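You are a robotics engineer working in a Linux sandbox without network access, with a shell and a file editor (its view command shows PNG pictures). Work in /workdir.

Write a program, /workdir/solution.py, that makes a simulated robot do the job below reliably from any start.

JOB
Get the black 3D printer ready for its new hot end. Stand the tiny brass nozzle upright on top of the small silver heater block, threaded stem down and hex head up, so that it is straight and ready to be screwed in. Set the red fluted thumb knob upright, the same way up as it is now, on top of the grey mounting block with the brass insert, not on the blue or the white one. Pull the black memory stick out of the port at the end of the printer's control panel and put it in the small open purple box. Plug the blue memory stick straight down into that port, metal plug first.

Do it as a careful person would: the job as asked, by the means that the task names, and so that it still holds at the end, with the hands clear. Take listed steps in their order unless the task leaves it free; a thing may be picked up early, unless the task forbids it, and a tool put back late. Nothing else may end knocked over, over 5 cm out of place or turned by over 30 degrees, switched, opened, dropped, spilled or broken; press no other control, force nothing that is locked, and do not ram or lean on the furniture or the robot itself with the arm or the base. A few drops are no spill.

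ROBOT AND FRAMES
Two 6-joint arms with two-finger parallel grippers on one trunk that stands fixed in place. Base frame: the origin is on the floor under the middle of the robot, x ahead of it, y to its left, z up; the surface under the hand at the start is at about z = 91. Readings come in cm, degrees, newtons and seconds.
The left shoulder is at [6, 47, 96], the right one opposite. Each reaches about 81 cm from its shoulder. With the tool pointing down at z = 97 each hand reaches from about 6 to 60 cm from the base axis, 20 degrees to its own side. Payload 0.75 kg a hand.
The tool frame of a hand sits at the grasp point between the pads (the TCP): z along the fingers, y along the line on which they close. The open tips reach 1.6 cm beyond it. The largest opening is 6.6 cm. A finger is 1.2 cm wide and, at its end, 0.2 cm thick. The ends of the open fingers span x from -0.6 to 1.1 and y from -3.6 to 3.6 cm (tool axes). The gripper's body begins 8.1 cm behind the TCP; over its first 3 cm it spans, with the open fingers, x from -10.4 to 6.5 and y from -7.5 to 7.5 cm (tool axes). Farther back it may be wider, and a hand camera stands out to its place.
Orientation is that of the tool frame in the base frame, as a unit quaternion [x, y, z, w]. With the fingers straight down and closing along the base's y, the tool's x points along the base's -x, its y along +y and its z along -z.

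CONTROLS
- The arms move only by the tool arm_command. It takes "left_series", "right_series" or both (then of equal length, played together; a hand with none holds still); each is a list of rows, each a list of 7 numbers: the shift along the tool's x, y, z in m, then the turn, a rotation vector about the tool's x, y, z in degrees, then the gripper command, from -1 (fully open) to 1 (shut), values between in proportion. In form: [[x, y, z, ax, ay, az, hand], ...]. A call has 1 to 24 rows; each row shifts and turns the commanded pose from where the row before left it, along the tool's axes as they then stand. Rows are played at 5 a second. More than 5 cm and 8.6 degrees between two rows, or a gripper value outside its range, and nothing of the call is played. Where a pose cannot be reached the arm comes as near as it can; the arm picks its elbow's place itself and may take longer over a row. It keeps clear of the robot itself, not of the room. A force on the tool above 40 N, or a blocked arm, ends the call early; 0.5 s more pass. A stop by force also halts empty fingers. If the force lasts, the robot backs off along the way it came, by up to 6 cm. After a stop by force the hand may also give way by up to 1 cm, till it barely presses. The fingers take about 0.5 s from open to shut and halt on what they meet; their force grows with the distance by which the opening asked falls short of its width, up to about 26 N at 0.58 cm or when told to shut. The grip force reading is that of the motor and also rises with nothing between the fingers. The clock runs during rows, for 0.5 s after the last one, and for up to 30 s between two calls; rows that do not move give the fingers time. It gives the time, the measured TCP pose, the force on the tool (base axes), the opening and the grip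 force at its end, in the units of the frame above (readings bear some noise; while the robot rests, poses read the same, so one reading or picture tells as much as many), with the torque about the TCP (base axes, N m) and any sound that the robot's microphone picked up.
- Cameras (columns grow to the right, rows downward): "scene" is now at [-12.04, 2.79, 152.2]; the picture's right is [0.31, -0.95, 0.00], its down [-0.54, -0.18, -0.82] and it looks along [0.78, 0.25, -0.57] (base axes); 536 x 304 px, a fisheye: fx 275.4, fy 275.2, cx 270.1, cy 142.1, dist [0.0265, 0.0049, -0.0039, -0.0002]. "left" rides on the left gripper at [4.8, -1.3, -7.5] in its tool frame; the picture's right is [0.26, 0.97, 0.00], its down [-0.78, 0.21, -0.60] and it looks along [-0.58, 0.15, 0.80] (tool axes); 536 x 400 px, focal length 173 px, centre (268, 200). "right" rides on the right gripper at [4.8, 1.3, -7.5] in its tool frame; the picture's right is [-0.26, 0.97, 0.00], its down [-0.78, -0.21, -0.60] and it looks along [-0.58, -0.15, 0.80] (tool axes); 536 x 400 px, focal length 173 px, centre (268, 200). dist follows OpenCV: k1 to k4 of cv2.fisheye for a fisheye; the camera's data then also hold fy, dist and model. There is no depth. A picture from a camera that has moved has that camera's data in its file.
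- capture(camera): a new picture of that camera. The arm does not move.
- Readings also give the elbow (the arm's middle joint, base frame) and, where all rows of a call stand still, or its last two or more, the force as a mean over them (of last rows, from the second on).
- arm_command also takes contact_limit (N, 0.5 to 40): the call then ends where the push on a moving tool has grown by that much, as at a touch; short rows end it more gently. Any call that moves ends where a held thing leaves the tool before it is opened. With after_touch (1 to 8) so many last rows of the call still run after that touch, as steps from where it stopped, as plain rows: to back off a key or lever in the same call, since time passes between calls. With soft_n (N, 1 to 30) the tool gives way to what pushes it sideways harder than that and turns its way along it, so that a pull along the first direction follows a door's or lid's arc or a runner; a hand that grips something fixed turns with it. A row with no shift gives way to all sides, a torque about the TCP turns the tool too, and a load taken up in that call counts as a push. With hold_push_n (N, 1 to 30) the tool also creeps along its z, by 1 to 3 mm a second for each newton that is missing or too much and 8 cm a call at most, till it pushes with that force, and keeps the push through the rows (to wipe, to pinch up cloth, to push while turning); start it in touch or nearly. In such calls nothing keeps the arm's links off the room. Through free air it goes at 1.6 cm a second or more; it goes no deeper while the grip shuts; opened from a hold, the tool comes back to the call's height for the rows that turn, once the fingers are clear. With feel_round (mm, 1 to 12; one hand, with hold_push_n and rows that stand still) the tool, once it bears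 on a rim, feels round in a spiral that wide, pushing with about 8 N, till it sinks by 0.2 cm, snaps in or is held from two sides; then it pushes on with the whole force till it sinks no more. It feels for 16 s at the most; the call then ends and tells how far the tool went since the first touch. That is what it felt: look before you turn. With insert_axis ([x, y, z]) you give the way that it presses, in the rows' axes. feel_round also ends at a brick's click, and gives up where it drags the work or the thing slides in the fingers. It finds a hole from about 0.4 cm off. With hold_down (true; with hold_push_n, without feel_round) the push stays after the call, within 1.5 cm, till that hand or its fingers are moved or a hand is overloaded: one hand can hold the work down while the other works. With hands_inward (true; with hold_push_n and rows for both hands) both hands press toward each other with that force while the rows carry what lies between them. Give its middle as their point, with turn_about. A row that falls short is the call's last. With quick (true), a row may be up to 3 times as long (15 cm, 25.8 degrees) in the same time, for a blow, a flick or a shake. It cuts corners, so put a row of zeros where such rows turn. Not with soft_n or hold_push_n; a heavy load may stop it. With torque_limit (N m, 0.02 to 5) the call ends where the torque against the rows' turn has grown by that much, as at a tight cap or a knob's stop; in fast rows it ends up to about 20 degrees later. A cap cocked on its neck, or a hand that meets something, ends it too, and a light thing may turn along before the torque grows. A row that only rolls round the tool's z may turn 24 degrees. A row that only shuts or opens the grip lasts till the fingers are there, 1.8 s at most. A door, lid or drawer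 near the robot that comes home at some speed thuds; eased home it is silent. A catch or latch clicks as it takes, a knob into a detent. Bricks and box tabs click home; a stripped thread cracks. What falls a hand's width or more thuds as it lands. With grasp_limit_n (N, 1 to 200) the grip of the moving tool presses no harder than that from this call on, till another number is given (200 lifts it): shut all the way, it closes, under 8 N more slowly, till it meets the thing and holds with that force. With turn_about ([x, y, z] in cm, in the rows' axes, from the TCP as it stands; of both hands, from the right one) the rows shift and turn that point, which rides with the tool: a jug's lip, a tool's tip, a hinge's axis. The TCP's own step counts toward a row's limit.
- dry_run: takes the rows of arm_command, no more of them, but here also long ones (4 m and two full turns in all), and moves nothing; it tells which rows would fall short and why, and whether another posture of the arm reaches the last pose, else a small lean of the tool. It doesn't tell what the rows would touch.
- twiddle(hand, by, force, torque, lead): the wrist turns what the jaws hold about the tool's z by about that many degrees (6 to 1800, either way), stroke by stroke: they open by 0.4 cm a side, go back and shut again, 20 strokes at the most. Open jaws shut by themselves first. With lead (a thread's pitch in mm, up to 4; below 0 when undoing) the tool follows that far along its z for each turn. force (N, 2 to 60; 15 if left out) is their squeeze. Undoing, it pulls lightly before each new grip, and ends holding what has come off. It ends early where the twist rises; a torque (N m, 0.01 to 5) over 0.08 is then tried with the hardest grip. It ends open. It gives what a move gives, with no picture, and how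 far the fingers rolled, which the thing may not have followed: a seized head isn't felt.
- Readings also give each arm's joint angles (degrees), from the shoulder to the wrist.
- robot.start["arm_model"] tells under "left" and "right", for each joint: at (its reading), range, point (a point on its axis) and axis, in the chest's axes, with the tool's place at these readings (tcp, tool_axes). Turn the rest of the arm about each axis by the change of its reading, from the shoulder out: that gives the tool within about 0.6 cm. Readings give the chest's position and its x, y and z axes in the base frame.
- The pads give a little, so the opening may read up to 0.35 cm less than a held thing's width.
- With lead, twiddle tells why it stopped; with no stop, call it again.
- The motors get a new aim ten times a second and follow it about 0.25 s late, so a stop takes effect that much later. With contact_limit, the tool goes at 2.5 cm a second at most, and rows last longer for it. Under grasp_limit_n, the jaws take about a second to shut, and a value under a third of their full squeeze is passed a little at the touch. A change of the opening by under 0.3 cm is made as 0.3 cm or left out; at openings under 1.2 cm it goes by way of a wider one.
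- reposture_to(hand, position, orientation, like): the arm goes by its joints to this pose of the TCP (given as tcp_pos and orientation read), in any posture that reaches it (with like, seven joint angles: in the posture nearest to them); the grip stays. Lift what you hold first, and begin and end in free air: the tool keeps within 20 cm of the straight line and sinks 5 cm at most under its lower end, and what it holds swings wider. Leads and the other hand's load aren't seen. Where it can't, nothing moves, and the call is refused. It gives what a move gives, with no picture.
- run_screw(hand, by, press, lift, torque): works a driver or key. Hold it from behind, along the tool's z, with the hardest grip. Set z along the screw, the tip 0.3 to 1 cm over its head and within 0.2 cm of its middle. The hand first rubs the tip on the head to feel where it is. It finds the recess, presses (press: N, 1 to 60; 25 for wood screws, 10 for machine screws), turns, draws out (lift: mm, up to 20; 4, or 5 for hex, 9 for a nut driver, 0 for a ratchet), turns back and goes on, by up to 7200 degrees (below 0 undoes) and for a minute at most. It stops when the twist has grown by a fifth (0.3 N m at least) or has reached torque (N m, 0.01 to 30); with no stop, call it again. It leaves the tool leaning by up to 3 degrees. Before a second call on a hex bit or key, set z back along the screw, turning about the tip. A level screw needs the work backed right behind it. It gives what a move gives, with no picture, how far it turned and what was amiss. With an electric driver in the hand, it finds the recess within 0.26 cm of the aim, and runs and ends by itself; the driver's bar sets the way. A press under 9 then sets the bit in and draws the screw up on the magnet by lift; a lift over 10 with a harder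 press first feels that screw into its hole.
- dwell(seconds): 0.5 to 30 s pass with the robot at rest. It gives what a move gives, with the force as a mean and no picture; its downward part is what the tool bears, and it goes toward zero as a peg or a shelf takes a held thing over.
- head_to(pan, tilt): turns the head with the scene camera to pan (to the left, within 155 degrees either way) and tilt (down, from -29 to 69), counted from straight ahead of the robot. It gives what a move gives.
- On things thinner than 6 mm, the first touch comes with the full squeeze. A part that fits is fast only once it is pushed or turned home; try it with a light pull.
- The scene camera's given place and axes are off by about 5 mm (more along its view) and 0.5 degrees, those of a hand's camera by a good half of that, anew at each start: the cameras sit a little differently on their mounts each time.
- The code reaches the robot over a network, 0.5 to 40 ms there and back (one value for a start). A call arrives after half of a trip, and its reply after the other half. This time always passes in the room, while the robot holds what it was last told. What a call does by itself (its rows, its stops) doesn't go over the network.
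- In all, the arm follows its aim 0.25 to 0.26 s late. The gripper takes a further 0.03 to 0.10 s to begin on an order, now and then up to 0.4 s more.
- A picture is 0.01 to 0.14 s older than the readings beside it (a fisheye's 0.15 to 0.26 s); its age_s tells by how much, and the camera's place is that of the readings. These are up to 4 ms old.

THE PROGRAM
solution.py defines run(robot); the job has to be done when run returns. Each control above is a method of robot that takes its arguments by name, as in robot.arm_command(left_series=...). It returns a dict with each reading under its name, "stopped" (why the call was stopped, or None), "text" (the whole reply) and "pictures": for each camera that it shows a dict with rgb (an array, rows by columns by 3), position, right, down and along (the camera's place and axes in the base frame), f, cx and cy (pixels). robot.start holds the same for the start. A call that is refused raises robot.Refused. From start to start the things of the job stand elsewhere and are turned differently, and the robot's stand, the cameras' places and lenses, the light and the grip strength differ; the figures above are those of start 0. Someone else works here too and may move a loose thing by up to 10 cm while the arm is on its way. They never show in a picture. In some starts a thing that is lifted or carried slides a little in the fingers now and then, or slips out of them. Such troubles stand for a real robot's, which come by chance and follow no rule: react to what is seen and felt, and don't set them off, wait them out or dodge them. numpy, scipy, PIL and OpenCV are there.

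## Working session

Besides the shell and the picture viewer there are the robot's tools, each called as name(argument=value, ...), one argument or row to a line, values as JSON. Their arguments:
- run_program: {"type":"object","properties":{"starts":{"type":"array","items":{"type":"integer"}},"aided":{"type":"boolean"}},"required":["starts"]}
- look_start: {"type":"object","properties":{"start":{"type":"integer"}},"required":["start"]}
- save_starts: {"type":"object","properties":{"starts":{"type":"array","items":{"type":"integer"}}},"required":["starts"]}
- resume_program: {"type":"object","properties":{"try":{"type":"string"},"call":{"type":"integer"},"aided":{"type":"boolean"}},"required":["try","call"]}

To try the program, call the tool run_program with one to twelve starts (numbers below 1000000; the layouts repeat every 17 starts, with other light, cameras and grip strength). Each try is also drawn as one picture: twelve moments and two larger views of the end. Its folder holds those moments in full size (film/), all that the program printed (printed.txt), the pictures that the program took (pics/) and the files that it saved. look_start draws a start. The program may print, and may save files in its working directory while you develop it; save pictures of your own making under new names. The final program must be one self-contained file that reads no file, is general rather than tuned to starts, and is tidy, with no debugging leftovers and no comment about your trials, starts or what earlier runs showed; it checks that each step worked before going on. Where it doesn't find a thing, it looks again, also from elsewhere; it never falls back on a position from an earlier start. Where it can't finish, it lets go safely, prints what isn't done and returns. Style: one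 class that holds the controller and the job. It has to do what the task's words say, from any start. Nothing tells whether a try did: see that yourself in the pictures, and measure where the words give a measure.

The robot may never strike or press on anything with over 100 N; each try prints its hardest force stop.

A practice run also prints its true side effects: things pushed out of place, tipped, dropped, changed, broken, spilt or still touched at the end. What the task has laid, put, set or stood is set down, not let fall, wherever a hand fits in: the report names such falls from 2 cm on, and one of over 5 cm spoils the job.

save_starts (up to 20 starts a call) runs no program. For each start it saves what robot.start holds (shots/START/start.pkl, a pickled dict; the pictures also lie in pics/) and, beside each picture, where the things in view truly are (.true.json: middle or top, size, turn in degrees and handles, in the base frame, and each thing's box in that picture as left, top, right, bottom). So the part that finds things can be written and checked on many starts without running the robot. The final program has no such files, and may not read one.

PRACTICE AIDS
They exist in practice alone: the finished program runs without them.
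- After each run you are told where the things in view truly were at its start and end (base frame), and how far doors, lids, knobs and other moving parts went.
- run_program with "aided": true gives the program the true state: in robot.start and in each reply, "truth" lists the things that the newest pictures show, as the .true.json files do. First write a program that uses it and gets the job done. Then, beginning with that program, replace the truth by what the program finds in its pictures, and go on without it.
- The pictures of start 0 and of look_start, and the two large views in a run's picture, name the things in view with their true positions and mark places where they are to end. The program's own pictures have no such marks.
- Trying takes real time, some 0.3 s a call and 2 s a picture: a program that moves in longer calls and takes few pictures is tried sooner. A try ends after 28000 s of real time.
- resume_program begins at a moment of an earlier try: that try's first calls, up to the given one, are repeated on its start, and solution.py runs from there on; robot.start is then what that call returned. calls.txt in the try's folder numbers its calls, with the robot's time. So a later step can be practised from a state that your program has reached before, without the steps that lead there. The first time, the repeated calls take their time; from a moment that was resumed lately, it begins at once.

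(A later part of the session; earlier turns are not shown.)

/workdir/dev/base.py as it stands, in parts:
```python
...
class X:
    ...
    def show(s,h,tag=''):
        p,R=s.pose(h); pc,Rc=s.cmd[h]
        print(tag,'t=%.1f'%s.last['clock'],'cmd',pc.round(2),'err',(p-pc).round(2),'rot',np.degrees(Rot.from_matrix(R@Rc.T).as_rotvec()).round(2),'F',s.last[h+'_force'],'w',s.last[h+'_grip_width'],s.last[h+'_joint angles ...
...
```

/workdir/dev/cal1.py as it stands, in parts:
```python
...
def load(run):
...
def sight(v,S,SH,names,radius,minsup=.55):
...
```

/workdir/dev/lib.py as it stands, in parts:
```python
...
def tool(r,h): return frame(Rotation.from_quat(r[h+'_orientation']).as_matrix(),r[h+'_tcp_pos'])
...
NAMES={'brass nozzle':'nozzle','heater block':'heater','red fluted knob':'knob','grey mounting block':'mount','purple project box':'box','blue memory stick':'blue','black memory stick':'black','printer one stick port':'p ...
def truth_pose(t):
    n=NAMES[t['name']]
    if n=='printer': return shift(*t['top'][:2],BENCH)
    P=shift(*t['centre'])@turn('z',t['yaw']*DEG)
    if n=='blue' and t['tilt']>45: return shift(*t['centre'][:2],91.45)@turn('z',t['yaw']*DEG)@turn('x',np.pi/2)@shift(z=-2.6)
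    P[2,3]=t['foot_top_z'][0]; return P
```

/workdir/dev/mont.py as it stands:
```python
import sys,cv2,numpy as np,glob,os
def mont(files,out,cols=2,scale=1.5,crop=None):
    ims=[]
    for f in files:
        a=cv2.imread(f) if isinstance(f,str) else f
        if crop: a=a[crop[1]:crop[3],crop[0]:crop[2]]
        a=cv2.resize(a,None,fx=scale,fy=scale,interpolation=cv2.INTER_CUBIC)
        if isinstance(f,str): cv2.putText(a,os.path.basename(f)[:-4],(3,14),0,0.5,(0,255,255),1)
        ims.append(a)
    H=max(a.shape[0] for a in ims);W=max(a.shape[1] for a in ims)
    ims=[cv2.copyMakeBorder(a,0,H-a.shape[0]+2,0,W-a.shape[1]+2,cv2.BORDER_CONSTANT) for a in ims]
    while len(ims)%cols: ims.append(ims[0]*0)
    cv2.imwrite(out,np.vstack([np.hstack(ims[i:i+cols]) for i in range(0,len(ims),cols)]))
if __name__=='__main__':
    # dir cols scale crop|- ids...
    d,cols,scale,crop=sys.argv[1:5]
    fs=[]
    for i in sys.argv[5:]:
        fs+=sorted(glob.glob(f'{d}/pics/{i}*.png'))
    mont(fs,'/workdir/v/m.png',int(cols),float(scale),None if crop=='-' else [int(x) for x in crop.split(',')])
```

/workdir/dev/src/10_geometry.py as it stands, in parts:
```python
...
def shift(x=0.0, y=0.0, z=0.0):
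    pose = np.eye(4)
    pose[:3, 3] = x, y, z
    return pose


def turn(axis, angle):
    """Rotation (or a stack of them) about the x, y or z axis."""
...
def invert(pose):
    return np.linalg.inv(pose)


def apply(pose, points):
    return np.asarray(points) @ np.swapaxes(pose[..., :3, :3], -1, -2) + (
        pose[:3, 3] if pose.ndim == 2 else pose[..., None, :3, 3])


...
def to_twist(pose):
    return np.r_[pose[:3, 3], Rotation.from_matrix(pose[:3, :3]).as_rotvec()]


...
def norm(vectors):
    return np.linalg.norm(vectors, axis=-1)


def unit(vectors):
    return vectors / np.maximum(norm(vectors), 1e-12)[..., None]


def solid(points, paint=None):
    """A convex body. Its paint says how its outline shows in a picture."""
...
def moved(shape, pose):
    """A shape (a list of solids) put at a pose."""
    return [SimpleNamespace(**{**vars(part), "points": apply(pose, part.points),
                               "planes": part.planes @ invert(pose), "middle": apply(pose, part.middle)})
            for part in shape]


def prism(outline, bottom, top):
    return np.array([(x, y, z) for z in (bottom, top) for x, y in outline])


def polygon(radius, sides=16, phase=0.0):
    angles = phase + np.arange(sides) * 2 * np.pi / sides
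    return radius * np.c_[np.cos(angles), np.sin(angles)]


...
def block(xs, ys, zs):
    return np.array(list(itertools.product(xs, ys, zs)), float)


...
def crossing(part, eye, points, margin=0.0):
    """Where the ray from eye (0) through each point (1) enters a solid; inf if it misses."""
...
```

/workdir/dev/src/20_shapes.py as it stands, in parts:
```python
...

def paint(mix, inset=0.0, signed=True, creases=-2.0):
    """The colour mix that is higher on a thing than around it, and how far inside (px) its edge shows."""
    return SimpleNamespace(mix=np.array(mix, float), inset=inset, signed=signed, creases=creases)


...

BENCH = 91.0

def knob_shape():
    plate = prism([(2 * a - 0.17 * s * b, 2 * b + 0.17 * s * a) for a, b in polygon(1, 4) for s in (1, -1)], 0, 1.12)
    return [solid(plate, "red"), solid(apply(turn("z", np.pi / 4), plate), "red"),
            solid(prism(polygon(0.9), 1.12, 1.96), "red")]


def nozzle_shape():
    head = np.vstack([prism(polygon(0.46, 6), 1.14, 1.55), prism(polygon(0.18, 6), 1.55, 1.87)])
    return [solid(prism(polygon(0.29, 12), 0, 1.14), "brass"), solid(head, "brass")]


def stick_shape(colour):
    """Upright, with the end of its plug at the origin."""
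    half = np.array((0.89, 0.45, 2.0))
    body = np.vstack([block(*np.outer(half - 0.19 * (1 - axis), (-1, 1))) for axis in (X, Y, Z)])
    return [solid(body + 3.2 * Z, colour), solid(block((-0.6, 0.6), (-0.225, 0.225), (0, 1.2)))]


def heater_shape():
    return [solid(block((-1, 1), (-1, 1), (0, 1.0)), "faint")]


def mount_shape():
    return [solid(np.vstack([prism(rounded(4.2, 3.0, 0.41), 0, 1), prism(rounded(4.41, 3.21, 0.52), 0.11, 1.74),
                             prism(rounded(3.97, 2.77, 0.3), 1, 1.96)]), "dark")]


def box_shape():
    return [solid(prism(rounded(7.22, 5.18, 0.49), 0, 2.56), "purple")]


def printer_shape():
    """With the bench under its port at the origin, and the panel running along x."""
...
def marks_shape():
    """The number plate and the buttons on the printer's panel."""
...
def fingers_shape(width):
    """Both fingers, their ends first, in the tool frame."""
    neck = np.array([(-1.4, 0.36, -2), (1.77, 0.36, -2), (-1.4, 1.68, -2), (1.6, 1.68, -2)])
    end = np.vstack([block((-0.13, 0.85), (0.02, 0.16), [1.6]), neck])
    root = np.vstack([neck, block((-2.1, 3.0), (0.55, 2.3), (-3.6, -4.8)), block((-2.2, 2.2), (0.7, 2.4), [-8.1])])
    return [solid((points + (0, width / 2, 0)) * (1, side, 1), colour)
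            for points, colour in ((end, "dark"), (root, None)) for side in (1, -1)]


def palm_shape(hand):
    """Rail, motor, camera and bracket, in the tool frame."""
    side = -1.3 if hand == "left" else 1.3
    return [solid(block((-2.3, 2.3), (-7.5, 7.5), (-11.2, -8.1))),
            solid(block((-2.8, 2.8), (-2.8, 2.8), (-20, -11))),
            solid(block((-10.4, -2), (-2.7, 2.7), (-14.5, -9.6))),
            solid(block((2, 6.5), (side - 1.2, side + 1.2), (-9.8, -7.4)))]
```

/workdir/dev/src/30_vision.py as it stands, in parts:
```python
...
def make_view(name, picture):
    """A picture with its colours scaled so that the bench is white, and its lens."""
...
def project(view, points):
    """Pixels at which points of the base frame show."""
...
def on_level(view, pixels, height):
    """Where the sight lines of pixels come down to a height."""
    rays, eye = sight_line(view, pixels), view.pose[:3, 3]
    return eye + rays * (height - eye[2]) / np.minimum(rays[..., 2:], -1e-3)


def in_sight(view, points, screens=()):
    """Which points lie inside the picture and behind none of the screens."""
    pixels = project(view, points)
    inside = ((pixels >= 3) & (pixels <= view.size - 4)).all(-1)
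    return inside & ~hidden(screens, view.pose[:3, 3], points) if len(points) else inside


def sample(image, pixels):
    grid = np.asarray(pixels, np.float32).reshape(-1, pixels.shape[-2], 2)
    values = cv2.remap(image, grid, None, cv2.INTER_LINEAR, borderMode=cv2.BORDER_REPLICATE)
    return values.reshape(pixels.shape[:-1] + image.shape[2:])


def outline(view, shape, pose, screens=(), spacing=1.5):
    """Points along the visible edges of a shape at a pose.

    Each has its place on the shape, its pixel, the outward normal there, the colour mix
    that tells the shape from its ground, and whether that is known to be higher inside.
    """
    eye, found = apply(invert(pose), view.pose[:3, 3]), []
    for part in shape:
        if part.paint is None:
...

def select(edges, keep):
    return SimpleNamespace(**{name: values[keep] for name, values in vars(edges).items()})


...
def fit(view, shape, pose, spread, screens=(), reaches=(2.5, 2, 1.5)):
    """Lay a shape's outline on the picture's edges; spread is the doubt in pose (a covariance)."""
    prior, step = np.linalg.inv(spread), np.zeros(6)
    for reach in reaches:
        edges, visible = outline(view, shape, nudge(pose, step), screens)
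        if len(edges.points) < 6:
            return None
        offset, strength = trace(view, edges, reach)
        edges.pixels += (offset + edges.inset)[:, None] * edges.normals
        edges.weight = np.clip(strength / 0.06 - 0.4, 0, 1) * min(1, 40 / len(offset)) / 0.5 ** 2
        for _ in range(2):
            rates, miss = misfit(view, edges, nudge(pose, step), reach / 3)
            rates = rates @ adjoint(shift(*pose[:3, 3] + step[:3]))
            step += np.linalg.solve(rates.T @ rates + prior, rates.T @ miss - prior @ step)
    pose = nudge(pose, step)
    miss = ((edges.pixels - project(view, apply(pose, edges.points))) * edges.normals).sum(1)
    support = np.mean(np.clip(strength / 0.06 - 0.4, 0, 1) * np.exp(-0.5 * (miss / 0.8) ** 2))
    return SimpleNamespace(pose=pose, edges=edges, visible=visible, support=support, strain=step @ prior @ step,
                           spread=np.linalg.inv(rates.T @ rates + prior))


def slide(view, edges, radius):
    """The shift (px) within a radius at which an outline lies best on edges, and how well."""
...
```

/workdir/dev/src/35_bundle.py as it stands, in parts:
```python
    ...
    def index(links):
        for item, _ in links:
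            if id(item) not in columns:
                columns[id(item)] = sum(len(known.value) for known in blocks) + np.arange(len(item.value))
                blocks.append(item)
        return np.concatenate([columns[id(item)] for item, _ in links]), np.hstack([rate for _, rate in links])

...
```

```bash
cd /workdir; python3 - <<'E'
p='dev/src/20_shapes.py'
s=open(p).read()
a=s.index('def paint('); b=s.index('BENCH = 91.0')
s=s[:a]+'''def paint(mix, hue=(0, 180), saturation=(0.28, 1), value=(0.2, 9), inset=0.0, signed=True):
    """A colour: its range, the mix of channels that is higher on it than on its ground, whether
    that can be relied on, and how far inside (px) its edges show."""
    return dict(mix=np.array(mix, float), hue=hue, saturation=saturation, value=value, inset=inset, signed=signed)


PAINTS = {
    "red": paint((1, -0.7, -0.5), (357, 15), inset=0.28),
    "blue": paint((-1, 0, 0.9), (222, 16), inset=0.58),
    "purple": paint((0, -1.2, 0.9), (265, 22), value=(0.1, 9), inset=0.3),
    "brass": paint((0.6, 0.4, -1.1), (43, 17), (0.2, 1), inset=0.2),
    "orange": paint((1, 0, -1), (20, 12)),
    "green": paint((-1, 1.5, -0.5), (130, 30), (0.2, 1)),
    "cyan": paint((-1, 0, 1), (202, 18), (0.15, 1)),
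    "grey": paint((-0.4, -0.4, -0.4), saturation=(0, 0.25), value=(0.3, 0.84), inset=0.12),
    "black": paint((-0.33, -0.33, -0.33), saturation=(0, 1), value=(0, 0.4), inset=0.12),
    "white": paint((0.33, 0.33, 0.33), saturation=(0, 0.4), value=(0.45, 9)),
    "steel": paint((0.5, 0.5, 0.5), saturation=(0, 0.25), value=(0.3, 9), signed=False),
}

'''+s[b:]
s=s.replace('''def heater_shape():
    return [solid(block((-1, 1), (-1, 1), (0, 1.0)), "faint")]''','''def heater_shape():
    return [solid(block((-0.98, 0.98), (-0.98, 0.98), (0, 1.0)), "steel")] + [
        solid(prism(polygon(0.3, 10) + middle, 1.08, 1.1), "steel") for middle in ((-0.4, 0), (0.5, 0.5))]''')
s=s.replace('''(0.3), 1, 1.96)]), "dark")]''','XX').replace('''1, 1.96)]), "dark")]''','''1, 1.96)]), "grey")]''').replace('(end, "dark")','(end, "black")')
s=s.replace('''solid(block((-0.6, 0.6), (-0.225, 0.225), (0, 1.2)))]''','''solid(block((-0.6, 0.6), (-0.225, 0.225), (0, 1.2)), "steel")]''')
s+='''

def kind(shape, rests, centre, reach):
    """What a thing looks like, the poses in which it may lie, its middle and its half size."""
    poses = []
    for tilt, yaws in rests:
        pose = tilt @ shift(*-np.array(centre, float))
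        pose[2, 3] -= min(apply(pose, part.points)[:, 2].min() for part in shape)
        poses.append(turn("z", np.array(yaws) * DEG) @ pose)
    return SimpleNamespace(shape=shape, rests=poses, centre=np.array(centre, float), reach=reach)


def catalogue():
    level, flat, round_trip = np.eye(4), turn("x", 90 * DEG), range(0, 360, 15)
    lying = [(flat, round_trip), (turn("y", 90 * DEG), round_trip), (level, range(0, 180, 30))]
    things = {
        "printer": kind(marks_shape(), [], (7.5, 3.4, 3.27), 0.7),
        "knob": kind(knob_shape(), [(level, (0, 15, 30)), (flat @ flat, (0, 15, 30))], (0, 0, 0.8), 1.7),
        "box": kind(box_shape(), [(level, range(0, 180, 12))], (0, 0, 1.5), 3.0),
        "blue stick": kind(stick_shape("blue"), lying, (0, 0, 3.2), 1.2),
        "grey block": kind(mount_shape(), [(level, range(0, 180, 12))], (0, 0, 1.0), 1.8),
        "nozzle": kind(nozzle_shape(), [(level, (0, 30)), (turn("x", 86 * DEG), round_trip)], (0, 0, 1.05), 0.5),
        "heater": kind(heater_shape(), [(level, round_trip)], (0, 0, 0.6), 1.1),
        "black stick": kind(stick_shape("black"), lying, (0, 0, 3.2), 1.2)}
    things["printer"].rests = [turn("z", np.arange(-40, 41, 5) * DEG) @ shift(-7.5, -3.4)]
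    for name, thing in things.items():
        thing.name, thing.spot, thing.hints = name, None, []
    return things
'''
open(p,'w').write(s)

p='dev/src/30_vision.py'
s=open(p).read()
a=s.index('def outline('); b=s.index('def select(')
s=s[:a]+'''def likeness(colours, paint):
    """Which colours lie within a paint's range."""
    hue, saturation, value = np.moveaxis(cv2.cvtColor(colours, cv2.COLOR_RGB2HSV), -1, 0)
    hues, saturations, values = (np.transpose(paint[key]) for key in ("hue", "saturation", "value"))
    return ((np.abs((hue - hues[0] + 180) % 360 - 180) <= hues[1]) & (value >= values[0]) & (value <= values[1])
            & (saturation >= saturations[0]) & (saturation <= saturations[1]))


def outline(view, shape, pose, screens=(), spacing=1.5):
    """Points along the visible edges of a shape at a pose, and the share of it that is in sight.

    Each has its place on the shape, its pixel, the outward normal there, the pixel of its
    part's middle and that part's paint.
    """
    eye, found = apply(invert(pose), view.pose[:3, 3]), []
    for part in shape:
        if part.paint is None:
            continue
        facing = (part.planes @ np.r_[eye, 1] > 0)[part.faces]
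        shown = facing[:, 0] != facing[:, 1]
        if not PAINTS[part.paint]["signed"]:
            shown |= facing.all(1) & (np.prod(part.planes[part.faces, :3], 1).sum(1) < 0.5) & (len(part.planes) == 6)
        ends = part.points[part.ends[shown]]
        tips = project(view, apply(pose, ends))
        run = tips[:, 1] - tips[:, 0]
        counts = np.diff(np.round(np.r_[0, np.cumsum(np.minimum(norm(run) / spacing, 25))])).astype(int)
        edge = np.repeat(np.arange(len(ends)), counts)
        share = (np.arange(len(edge)) - (np.cumsum(counts) - counts)[edge] + 0.5) / counts[edge]
        points = ends[edge, 0] + share[:, None] * (ends[edge, 1] - ends[edge, 0])
        pixels, middle = project(view, apply(pose, points)), project(view, apply(pose, part.middle))
        normals = unit(run[edge, ::-1] * (1, -1))
        normals *= np.sign((normals * (pixels - middle)).sum(1, keepdims=True))
        keep = np.ones(len(points), bool)
        for other in shape:
            if other is not part and len(points):
                entry = crossing(other, eye, points, 0.01)
                merges = other.paint == part.paint and PAINTS[part.paint]["signed"]
                keep &= entry == np.inf if merges else entry > 1 - 0.1 / norm(eye - part.middle)
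        shared = {key: np.repeat([value], keep.sum(), 0) for key, value in {**PAINTS[part.paint], "middle": middle}.items()}
        found.append(dict(points=points[keep], pixels=pixels[keep], normals=normals[keep], **shared))
    edges = SimpleNamespace(**{key: np.concatenate([part[key] for part in found]) for key in found[0]})
    visible = in_sight(view, apply(pose, edges.points), screens)
    return select(edges, visible), visible.sum() / max(len(visible), 1)


'''+s[b:]
s=s.replace('''    return SimpleNamespace(pose=pose, edges=edges, visible=visible, support=support, strain=step @ prior @ step,
                           spread=np.linalg.inv(rates.T @ rates + prior))''','''    inside = likeness(sample(view.image, (0.7 * edges.pixels + 0.3 * edges.middle)[None]), vars(edges))[0]
    around = likeness(sample(view.image, (edges.pixels + 3 * edges.normals)[None]), vars(edges))[0]
    score = support * inside.mean() * (1 - 0.7 * np.mean(around & edges.signed))
    return SimpleNamespace(pose=pose, edges=edges, visible=visible, support=support, score=score,
                           strain=step @ prior @ step, spread=np.linalg.inv(rates.T @ rates + prior))''')
s+='''

def doubt(length, degrees):
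    """Covariance of a pose from its deviations along and about the base's axes."""
    return np.diag(np.r_[np.broadcast_to(length, 3), np.broadcast_to(degrees, 3) * DEG] ** 2)


def scale(view, point):
    """Pixels to a cm at a point."""
    return view.focal[0] / norm(point - view.pose[:3, 3])


def blobs(view, thing, grid, allowed, count=4):
    """Points of a grid on the bench at which a patch of a thing's colour and size shows."""
    colour = "orange" if thing.name == "printer" else thing.shape[0].paint
    mask = likeness(cv2.GaussianBlur(view.image, (0, 0), 0.6), PAINTS[colour]).astype(np.float32)
    if colour == "steel":
        grey = cv2.GaussianBlur(view.image.mean(2), (0, 0), 0.7)
        busy = np.abs(grey - cv2.GaussianBlur(grey, (0, 0), 2.0))
        mask = np.clip(busy / 0.04, 0, 1) * cv2.erode(mask, np.ones((5, 5))) - (1 - mask) / 2
    height = apply(thing.rests[0][0], thing.centre)[2]
    pixels = project(view, grid + height * Z)
    plan = sample(mask, pixels) * ((pixels >= 0) & (pixels < view.size)).all(-1)
    cells = thing.reach / norm(grid[0, 1] - grid[0, 0])
    response = cv2.GaussianBlur(plan, (0, 0), 0.6 * cells) - cv2.GaussianBlur(plan, (0, 0), 1.5 * cells)
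    peaks = (response == cv2.dilate(response, np.ones((int(3 * cells) | 1,) * 2))) & (response > 0.07) & allowed
    return (grid + height * Z)[peaks][np.argsort(-response[peaks])[:count]]


def match(view, thing, point, screens):
    """The best fit of a thing that rests on the bench and shows about at a point."""
    pixel, tries = project(view, point), []
    for poses in thing.rests:
        height = BENCH + apply(poses[0], thing.centre)[2]
        ranked = []
        for pose in poses:
            edges, visible = outline(view, thing.shape, shift(*on_level(view, pixel, height)[:2], BENCH) @ pose, screens)
            if visible > 0.5 and len(edges.points) >= 6:
                step, score = slide(view, edges, min(1.5 + 0.45 * thing.reach * scale(view, point), 10))
                ranked.append((score, shift(*on_level(view, pixel + step, height)[:2], BENCH) @ pose))
        tries += sorted(ranked, key=lambda entry: -entry[0])[:3]
    loose = doubt((0.5, 0.5, 0.015 * norm(point - view.pose[:3, 3])), (2, 2, 8))
    fits = [fit(view, thing.shape, pose, loose, screens) for _, pose in tries]
    return max((found for found in fits if found), key=lambda found: found.score, default=None)
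'''
open(p,'w').write(s)
E
cat > dev/det1.py <<'E'
exec(open('/workdir/dev/lib.py').read())
TH=catalogue()
grid=np.stack(np.meshgrid(np.arange(25,85,.25),np.arange(-50,55,.25),[BENCH],indexing='ij'),-1)[:,:,0]
from collections import defaultdict
R=defaultdict(list); tm=defaultdict(float)
for s in range(17):
    st=pickle.load(open(f'shots/{s}/start.pkl','rb')); T={}
    for f in glob.glob(f'shots/{s}/pics/*.true.json'):
        d=json.load(open(f))
        for t in (d if isinstance(d,list) else d.get('things',d)):
            if t['name'] in NAMES: T[{'blue':'blue stick','mount':'grey block','black':'black stick'}.get(NAMES[t['name']],NAMES[t['name']])]=truth_pose(t)
    for cam in('scene','left','right'):
        v=make_view(cam,st['pictures'][cam]); v.pose=v.read
        sc=[p for h in('left','right') for p in moved(fingers_shape(6.6)+palm_shape(h)[:3],tool(st,h))]
        for n,th in TH.items():
            if n=='black stick' or n not in T: continue
            t0=time.time(); c=apply(T[n],th.centre); got=False
            for p in blobs(v,th,grid,True):
                f=match(v,th,p,sc)
                if f:
                    ok=norm((apply(f.pose,th.centre)-c)[:2])<(1.5 if cam=='scene' else 4); got|=ok
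                    dy=to_twist(f.pose@invert(T[n]))[3:]/DEG
                    R[n,cam=='scene',ok].append((f.score,s,cam[0],(apply(f.pose,th.centre)-T['printer'][:3,3])[:2].round().tolist(),int(norm(dy))))
            if not got and outline(v,th.shape,T[n],sc+moved(printer_shape(),T['printer'])*(n!='printer'))[1]>.9 and (c-v.pose[:3,3])@v.pose[:3,2]>5: R[n,cam=='scene',True].append((0,s,cam[0],0,0))
            tm[n]+=time.time()-t0
for k in sorted(R):
    a=sorted(R[k],reverse=True)
    print(k,len(a),' '.join('%.0f'%(x[0]*100)+('' if k[1]*0 or k[0] not in('blue stick','heater','nozzle') else f'/{x[4]}') for x in a) if k[2] else [('%.2f'%x[0],)+x[1:4] for x in a[:3]])
print({k:round(x/51,2) for k,x in tm.items()})
E
python3 dev/det1.py
```

```text
('blue stick', False, np.False_) 61 [('0.66', 11, 'r', [27.0, 24.0]), ('0.56', 11, 'r', [22.0, 22.0]), ('0.52', 9, 'r', [25.0, 27.0])]
('blue stick', False, np.True_) 12 90/3 90/6 90/2 89/3 87/0 87/4 87/1 86/2 86/4 85/1 84/2 75/2
('blue stick', True, np.False_) 49 [('0.89', 9, 's', [-1.0, 33.0]), ('0.86', 11, 's', [2.0, 32.0]), ('0.86', 4, 's', [-2.0, 32.0])]
('blue stick', True, np.True_) 17 88/1 87/3 87/1 85/2 85/0 84/1 84/1 84/1 83/4 82/2 82/2 81/1 80/2 77/4 0/0 0/0 0/0
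('box', False, np.False_) 16 [('0.92', 9, 'l', [-17.0, -4.0]), ('0.49', 2, 'l', [17.0, 55.0]), ('0.37', 8, 'r', [-9.0, -3.0])]
('box', False, np.True_) 21 99 98 98 98 97 96 96 96 95 95 93 92 87 86 82 82 82 69 65 11 8
('box', True, np.False_) 21 [('0.98', 11, 's', [-11.0, -8.0]), ('0.92', 9, 's', [-13.0, -3.0]), ('0.54', 12, 's', [17.0, 51.0])]
('box', True, np.True_) 17 99 99 99 98 98 98 98 98 97 96 95 94 94 92 91 0 0
('grey block', False, np.False_) 68 [('0.42', 0, 'l', [-21.0, 2.0]), ('0.37', 12, 'l', [41.0, 52.0]), ('0.36', 15, 'l', [41.0, 57.0])]
('grey block', False, np.True_) 17 99 98 93 93 93 89 89 86 86 84 84 70 69 35 0 0 0
('grey block', True, np.False_) 52 [('0.98', 9, 's', [8.0, 15.0]), ('0.97', 11, 's', [15.0, 18.0]), ('0.73', 9, 's', [5.0, 35.0])]
('grey block', True, np.True_) 14 99 99 99 98 98 98 98 98 97 97 91 71 0 0
('heater', False, np.False_) 73 [('0.80', 4, 'l', [21.0, 49.0]), ('0.77', 9, 'l', [25.0, 40.0]), ('0.77', 2, 'l', [30.0, 45.0])]
('heater', False, True) 12 72/12 0/0 0/0 0/0 0/0 0/0 0/0 0/0 0/0 0/0 0/0 0/0
('heater', True, np.False_) 60 [('0.74', 10, 's', [26.0, 45.0]), ('0.72', 8, 's', [40.0, 4.0]), ('0.71', 0, 's', [27.0, 46.0])]
('heater', True, True) 17 0/0 0/0 0/0 0/0 0/0 0/0 0/0 0/0 0/0 0/0 0/0 0/0 0/0 0/0 0/0 0/0 0/0
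('knob', False, np.False_) 52 [('0.53', 2, 'l', [39.0, -2.0]), ('0.53', 6, 'l', [25.0, 60.0]), ('0.43', 10, 'l', [40.0, 69.0])]
('knob', False, np.True_) 15 99 99 99 99 99 98 98 98 98 96 95 94 94 94 90
('knob', True, np.False_) 41 [('0.97', 4, 's', [-9.0, 35.0]), ('0.96', 9, 's', [-14.0, 28.0]), ('0.55', 2, 's', [26.0, 63.0])]
('knob', True, np.True_) 17 99 99 98 98 98 97 97 97 96 96 96 96 96 96 93 0 0
('nozzle', False, np.False_) 17 [('0.54', 8, 'l', [9.0, 20.0]), ('0.53', 8, 'r', [-10.0, 2.0]), ('0.41', 14, 'l', [30.0, 80.0])]
('nozzle', False, np.True_) 6 98/71 98/128 97/60 95/131 87/169 70/128
('nozzle', True, np.False_) 16 [('0.32', 5, 's', [37.0, 83.0]), ('0.30', 14, 's', [37.0, 84.0]), ('0.20', 5, 's', [35.0, 62.0])]
('nozzle', True, np.True_) 6 82/154 40/103 9/170 0/0 0/30 0/0
('printer', False, np.False_) 83 [('0.13', 12, 'l', [31.0, 15.0]), ('0.13', 13, 'l', [31.0, 3.0]), ('0.12', 2, 'l', [31.0, 13.0])]
('printer', False, np.True_) 11 91 84 81 81 78 74 74 69 62 62 52
('printer', True, np.False_) 31 [('0.94', 11, 's', [9.0, 3.0]), ('0.91', 11, 's', [9.0, 3.0]), ('0.82', 4, 's', [6.0, 4.0])]
('printer', True, np.True_) 29 94 94 93 93 92 91 87 86 85 85 85 84 84 84 83 83 81 81 80 80 80 80 76 76 49 49 45 0 0
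{'printer': 0.13, 'knob': 0.08, 'box': 0.05, 'blue stick': 0.22, 'grey block': 0.07, 'nozzle': 0.04, 'heater': 0.14}
```

```bash
cd /workdir; cat > /tmp/a.py <<'E'
exec(open('/workdir/dev/lib.py').read())
grid=np.stack(np.meshgrid(np.arange(25,85,.25),np.arange(-50,55,.25),[BENCH],indexing='ij'),-1)[:,:,0]
ims=[]
for s,cam in((0,'left'),(7,'left'),(4,'scene'),(10,'scene'),(14,'right'),(2,'scene')):
    st=pickle.load(open(f'shots/{s}/start.pkl','rb')); v=make_view(cam,st['pictures'][cam]); v.pose=v.read
    mask = likeness(cv2.GaussianBlur(v.image, (0, 0), 0.6), PAINTS['steel']).astype(np.float32)
    grey = cv2.GaussianBlur(v.image.mean(2), (0, 0), 0.7)
    busy = np.abs(grey - cv2.GaussianBlur(grey, (0, 0), 2.0))
    px=project(v,grid+.6*Z)
    ims.append(np.vstack([(np.clip(sample(v.image,px),0,1)*255).astype(np.uint8)[::-1,::-1,::-1],np.dstack([(np.clip(sample(busy,px)/.04,0,1)*255).astype(np.uint8)[::-1,::-1]]*3)]))
mont(ims,'v/m.png',3,1.2)
E
python3 /tmp/a.py
```

```text
(no output)
```

View /workdir/v/m.png

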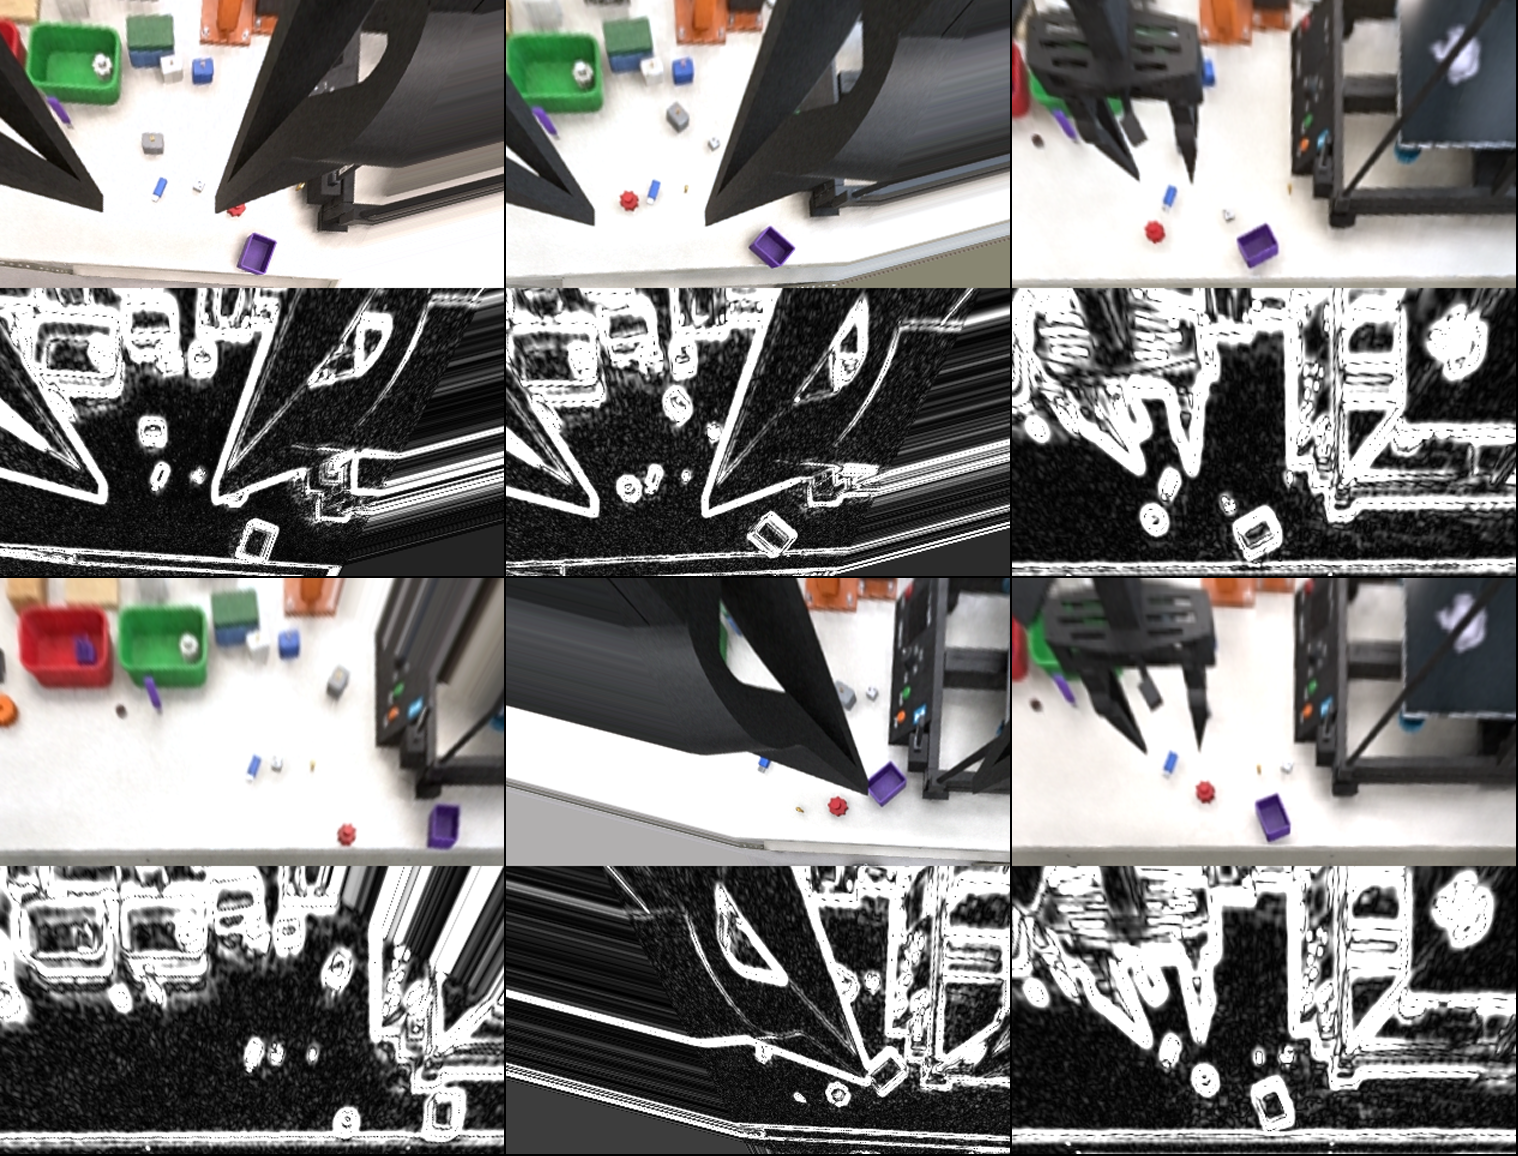

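```bash
cd /workdir; python3 - <<'E'
p='dev/src/30_vision.py'
s=open(p).read()
a=s.index('def blobs('); b=s.index('def match(')
s=s[:a]+'''def blobs(view, thing, grid, allowed, count=4):
    """Points of a grid on the bench at which a patch of a thing's colour and size shows."""
    paint = PAINTS["orange" if thing.name == "printer" else thing.shape[0].paint]
    points = grid + apply(thing.rests[0][0], thing.centre)[2] * Z
    pixels = project(view, points)
    colours = sample(cv2.GaussianBlur(view.image, (0, 0), 0.5), pixels)
    plan = (likeness(colours, paint) & ((pixels >= 0) & (pixels < view.size)).all(-1)).astype(np.float32)
    cells = thing.reach / norm(grid[0, 1] - grid[0, 0])
    if not paint["signed"]:
        grey = np.clip(colours.mean(2) * 200, 0, 255).astype(np.uint8)
        odd = np.clip(cv2.absdiff(grey, cv2.medianBlur(grey, int(5 * cells) | 1)) / 15, 0, 1)
        plan = odd * (2 * plan - 1)
    response = cv2.GaussianBlur(plan, (0, 0), 0.6 * cells) - np.abs(cv2.GaussianBlur(plan, (0, 0), 1.5 * cells))
    peaks = (response == cv2.dilate(response, np.ones((int(3 * cells) | 1,) * 2))) & (response > 0.07) & allowed
    return points[peaks][np.argsort(-response[peaks])[:count]]


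'''+s[b:]
open(p,'w').write(s)
s=open('dev/det1.py').read()
s=s.replace("(1.5 if cam=='scene' else 4)","(2.8 if cam=='scene' else 5.5)").replace("for p in blobs(v,th,grid,True):","for rank,p in enumerate(blobs(v,th,grid,al,6)):").replace(",int(norm(dy))))",",int(norm(dy)) if n!='heater' else f'{int(norm(dy))}r{rank}'))")
s=s.replace("    for cam in('scene'","    q=grid-T['printer'][:3,3]; al=(np.minimum(norm(grid[...,:2]-(6,47)),norm(grid[...,:2]-(6,-47)))<78)&((q[...,1]>0)|(q[...,0]<-7))&(norm(q)<45)\n    for cam in('scene'")
open('dev/det1.py','w').write(s)
E
python3 dev/det1.py | grep -v "^('box\|^('knob"
```

```text
('blue stick', False, np.False_) 27 [('0.53', 9, 'r', [25.0, 27.0]), ('0.52', 5, 'r', [24.0, 22.0]), ('0.46', 13, 'l', [27.0, 34.0])]
('blue stick', False, np.True_) 13 90/3 90/6 90/2 89/3 87/0 87/4 87/1 86/2 85/4 85/1 84/2 75/2 50/90
('blue stick', True, np.False_) 13 [('0.66', 6, 's', [25.0, 24.0]), ('0.57', 0, 's', [26.0, 26.0]), ('0.56', 4, 's', [20.0, 23.0])]
('blue stick', True, np.True_) 17 88/1 88/1 87/3 86/1 86/2 86/2 86/0 85/1 85/2 84/1 84/1 84/1 82/2 82/2 81/1 80/2 77/4
('grey block', False, np.False_) 121 [('0.45', 8, 'l', [-4.0, 14.0]), ('0.42', 0, 'l', [-21.0, 2.0]), ('0.36', 12, 'l', [-18.0, -5.0])]
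('grey block', False, np.True_) 17 99 98 93 93 93 89 89 86 85 84 84 84 70 69 35 33 0
('grey block', True, np.False_) 82 [('0.73', 9, 's', [5.0, 35.0]), ('0.62', 2, 's', [15.0, 36.0]), ('0.47', 9, 's', [-21.0, -15.0])]
('grey block', True, np.True_) 14 99 99 99 98 98 98 98 98 98 97 97 97 90 71
('heater', False, np.False_) 134 [('0.75', 2, 'l', [31.0, 31.0]), ('0.69', 1, 'l', [28.0, 34.0]), ('0.63', 6, 'r', [-22.0, -11.0])]
('heater', False, True) 13 87/9r5 79/6r5 54/74r5 32/132r5 27/12r5 0/0 0/0 0/0 0/0 0/0 0/0 0/0 0/0
('heater', True, np.False_) 80 [('0.71', 8, 's', [27.0, 32.0]), ('0.68', 12, 's', [3.0, 2.0]), ('0.67', 4, 's', [13.0, 42.0])]
('heater', True, np.True_) 17 88/3r4 81/89r5 70/172r5 66/88r4 62/6r5 54/141r1 0/0 0/0 0/0 0/0 0/0 0/0 0/0 0/0 0/0 0/0 0/0
('nozzle', False, np.False_) 10 [('0.98', 8, 'r', [-10.0, 2.0]), ('0.54', 8, 'l', [9.0, 20.0]), ('0.19', 0, 'l', [10.0, 33.0])]
('nozzle', False, np.True_) 7 99/71 98/128 97/60 95/131 87/169 70/128 70/128
('nozzle', True, np.False_) 7 [('0.18', 0, 's', [11.0, 43.0]), ('0.08', 0, 's', [-7.0, -3.0]), ('0.05', 0, 's', [4.0, 6.0])]
('nozzle', True, np.True_) 8 83/154 40/103 9/170 5/106 5/106 0/43 0/43 0/30
('printer', False, np.False_) 46 [('0.13', 15, 'r', [29.0, 12.0]), ('0.07', 8, 'l', [27.0, 16.0]), ('0.07', 3, 'r', [26.0, 16.0])]
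('printer', False, np.True_) 13 91 91 83 82 81 80 78 78 75 68 62 62 50
('printer', True, np.False_) 21 [('0.42', 9, 's', [5.0, 5.0]), ('0.08', 14, 's', [30.0, 16.0]), ('0.08', 4, 's', [26.0, 23.0])]
('printer', True, np.True_) 32 94 94 93 93 93 91 91 91 87 86 85 85 84 84 84 83 83 83 82 81 81 81 81 80 80 79 77 76 75 49 49 45
{'printer': 0.09, 'knob': 0.03, 'box': 0.03, 'blue stick': 0.11, 'grey block': 0.1, 'nozzle': 0.03, 'heater': 0.22}
```

```bash
cd /workdir; cat > /tmp/a.py <<'E'
exec(open('/workdir/dev/lib.py').read())
grid=np.stack(np.meshgrid(np.arange(25,85,.25),np.arange(-50,55,.25),[BENCH],indexing='ij'),-1)[:,:,0]
ims=[];th=catalogue()['heater']
for s,cam in((0,'left'),(4,'scene'),(14,'right')):
    st=pickle.load(open(f'shots/{s}/start.pkl','rb')); v=make_view(cam,st['pictures'][cam]); v.pose=v.read
    px=project(v,grid+.6*Z); colours=sample(cv2.GaussianBlur(v.image,(0,0),.5),px)
    plan=likeness(colours,PAINTS['steel']).astype(np.float32)
    grey = np.clip(colours.mean(2) * 200, 0, 255).astype(np.uint8)
    odd = np.clip(cv2.absdiff(grey, cv2.medianBlur(grey, 23)) / 15, 0, 1)*(2*plan-1)
    a=(np.clip(colours,0,1)*255).astype(np.uint8)[:,:,::-1].copy()
    for k,p in enumerate(blobs(v,th,grid,True,10)): cv2.putText(a,'o',(int((p[1]+50)*4)-5,int((p[0]-25)*4)+4),0,.5,(255,0,255),1)
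    ims.append(np.vstack([a[::-1,::-1],np.dstack([(odd*127+128).astype(np.uint8)[::-1,::-1]]*3)]))
mont(ims,'v/m.png',3,1.2)
E
python3 /tmp/a.py
```

```text
(no output)
```

View /workdir/v/m.png

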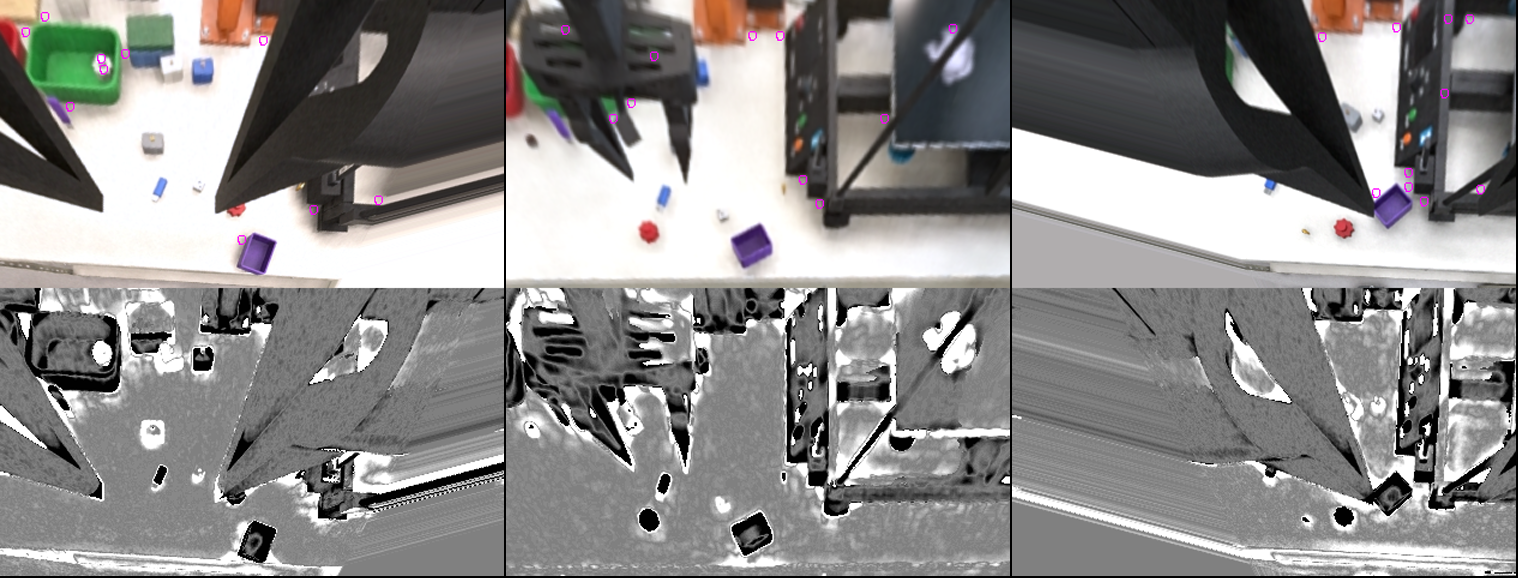

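```bash
cd /workdir; python3 - <<'E'
p='dev/src/30_vision.py'
s=open(p).read()
a=s.index('    if not paint["signed"]:\n        grey = np.clip'); b=s.index('    peaks = (response')
s=s[:a]+'''    around = plan
    if not paint["signed"]:
        grey = np.clip(colours.mean(2) * 200, 0, 255).astype(np.uint8)
        ground = cv2.medianBlur(grey, int(5 * cells) | 1)
        around = np.clip(cv2.absdiff(grey, ground) / 16, 0, 1)
        plan = around * plan * (ground > 145) * np.where(grey > ground, 0.4, 1)
    response = cv2.GaussianBlur(plan, (0, 0), 0.6 * cells) - cv2.GaussianBlur(around, (0, 0), 1.5 * cells)
'''+s[b:]
open(p,'w').write(s)
E
python3 dev/det1.py | grep  "^('heater"
```

```text
('heater', False, np.False_) 103 [('0.65', 0, 'l', [24.0, 31.0]), ('0.61', 2, 'l', [28.0, 28.0]), ('0.59', 0, 'l', [10.0, 31.0])]
('heater', False, np.True_) 15 90/9r0 87/9r0 85/0r0 83/0r0 79/6r0 79/5r0 66/7r0 60/83r3 57/178r0 56/93r0 54/70r0 54/74r0 52/34r0 50/146r0 49/6r2
('heater', True, np.False_) 84 [('0.70', 5, 's', [15.0, 24.0]), ('0.66', 5, 's', [15.0, 22.0]), ('0.65', 8, 's', [10.0, 21.0])]
('heater', True, np.True_) 17 88/3r0 88/169r1 83/89r0 81/89r0 79/88r0 76/0r1 75/151r0 73/88r0 73/105r1 71/176r1 70/172r0 68/176r0 68/171r0 68/96r0 65/103r2 62/6r0 61/175r1
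```

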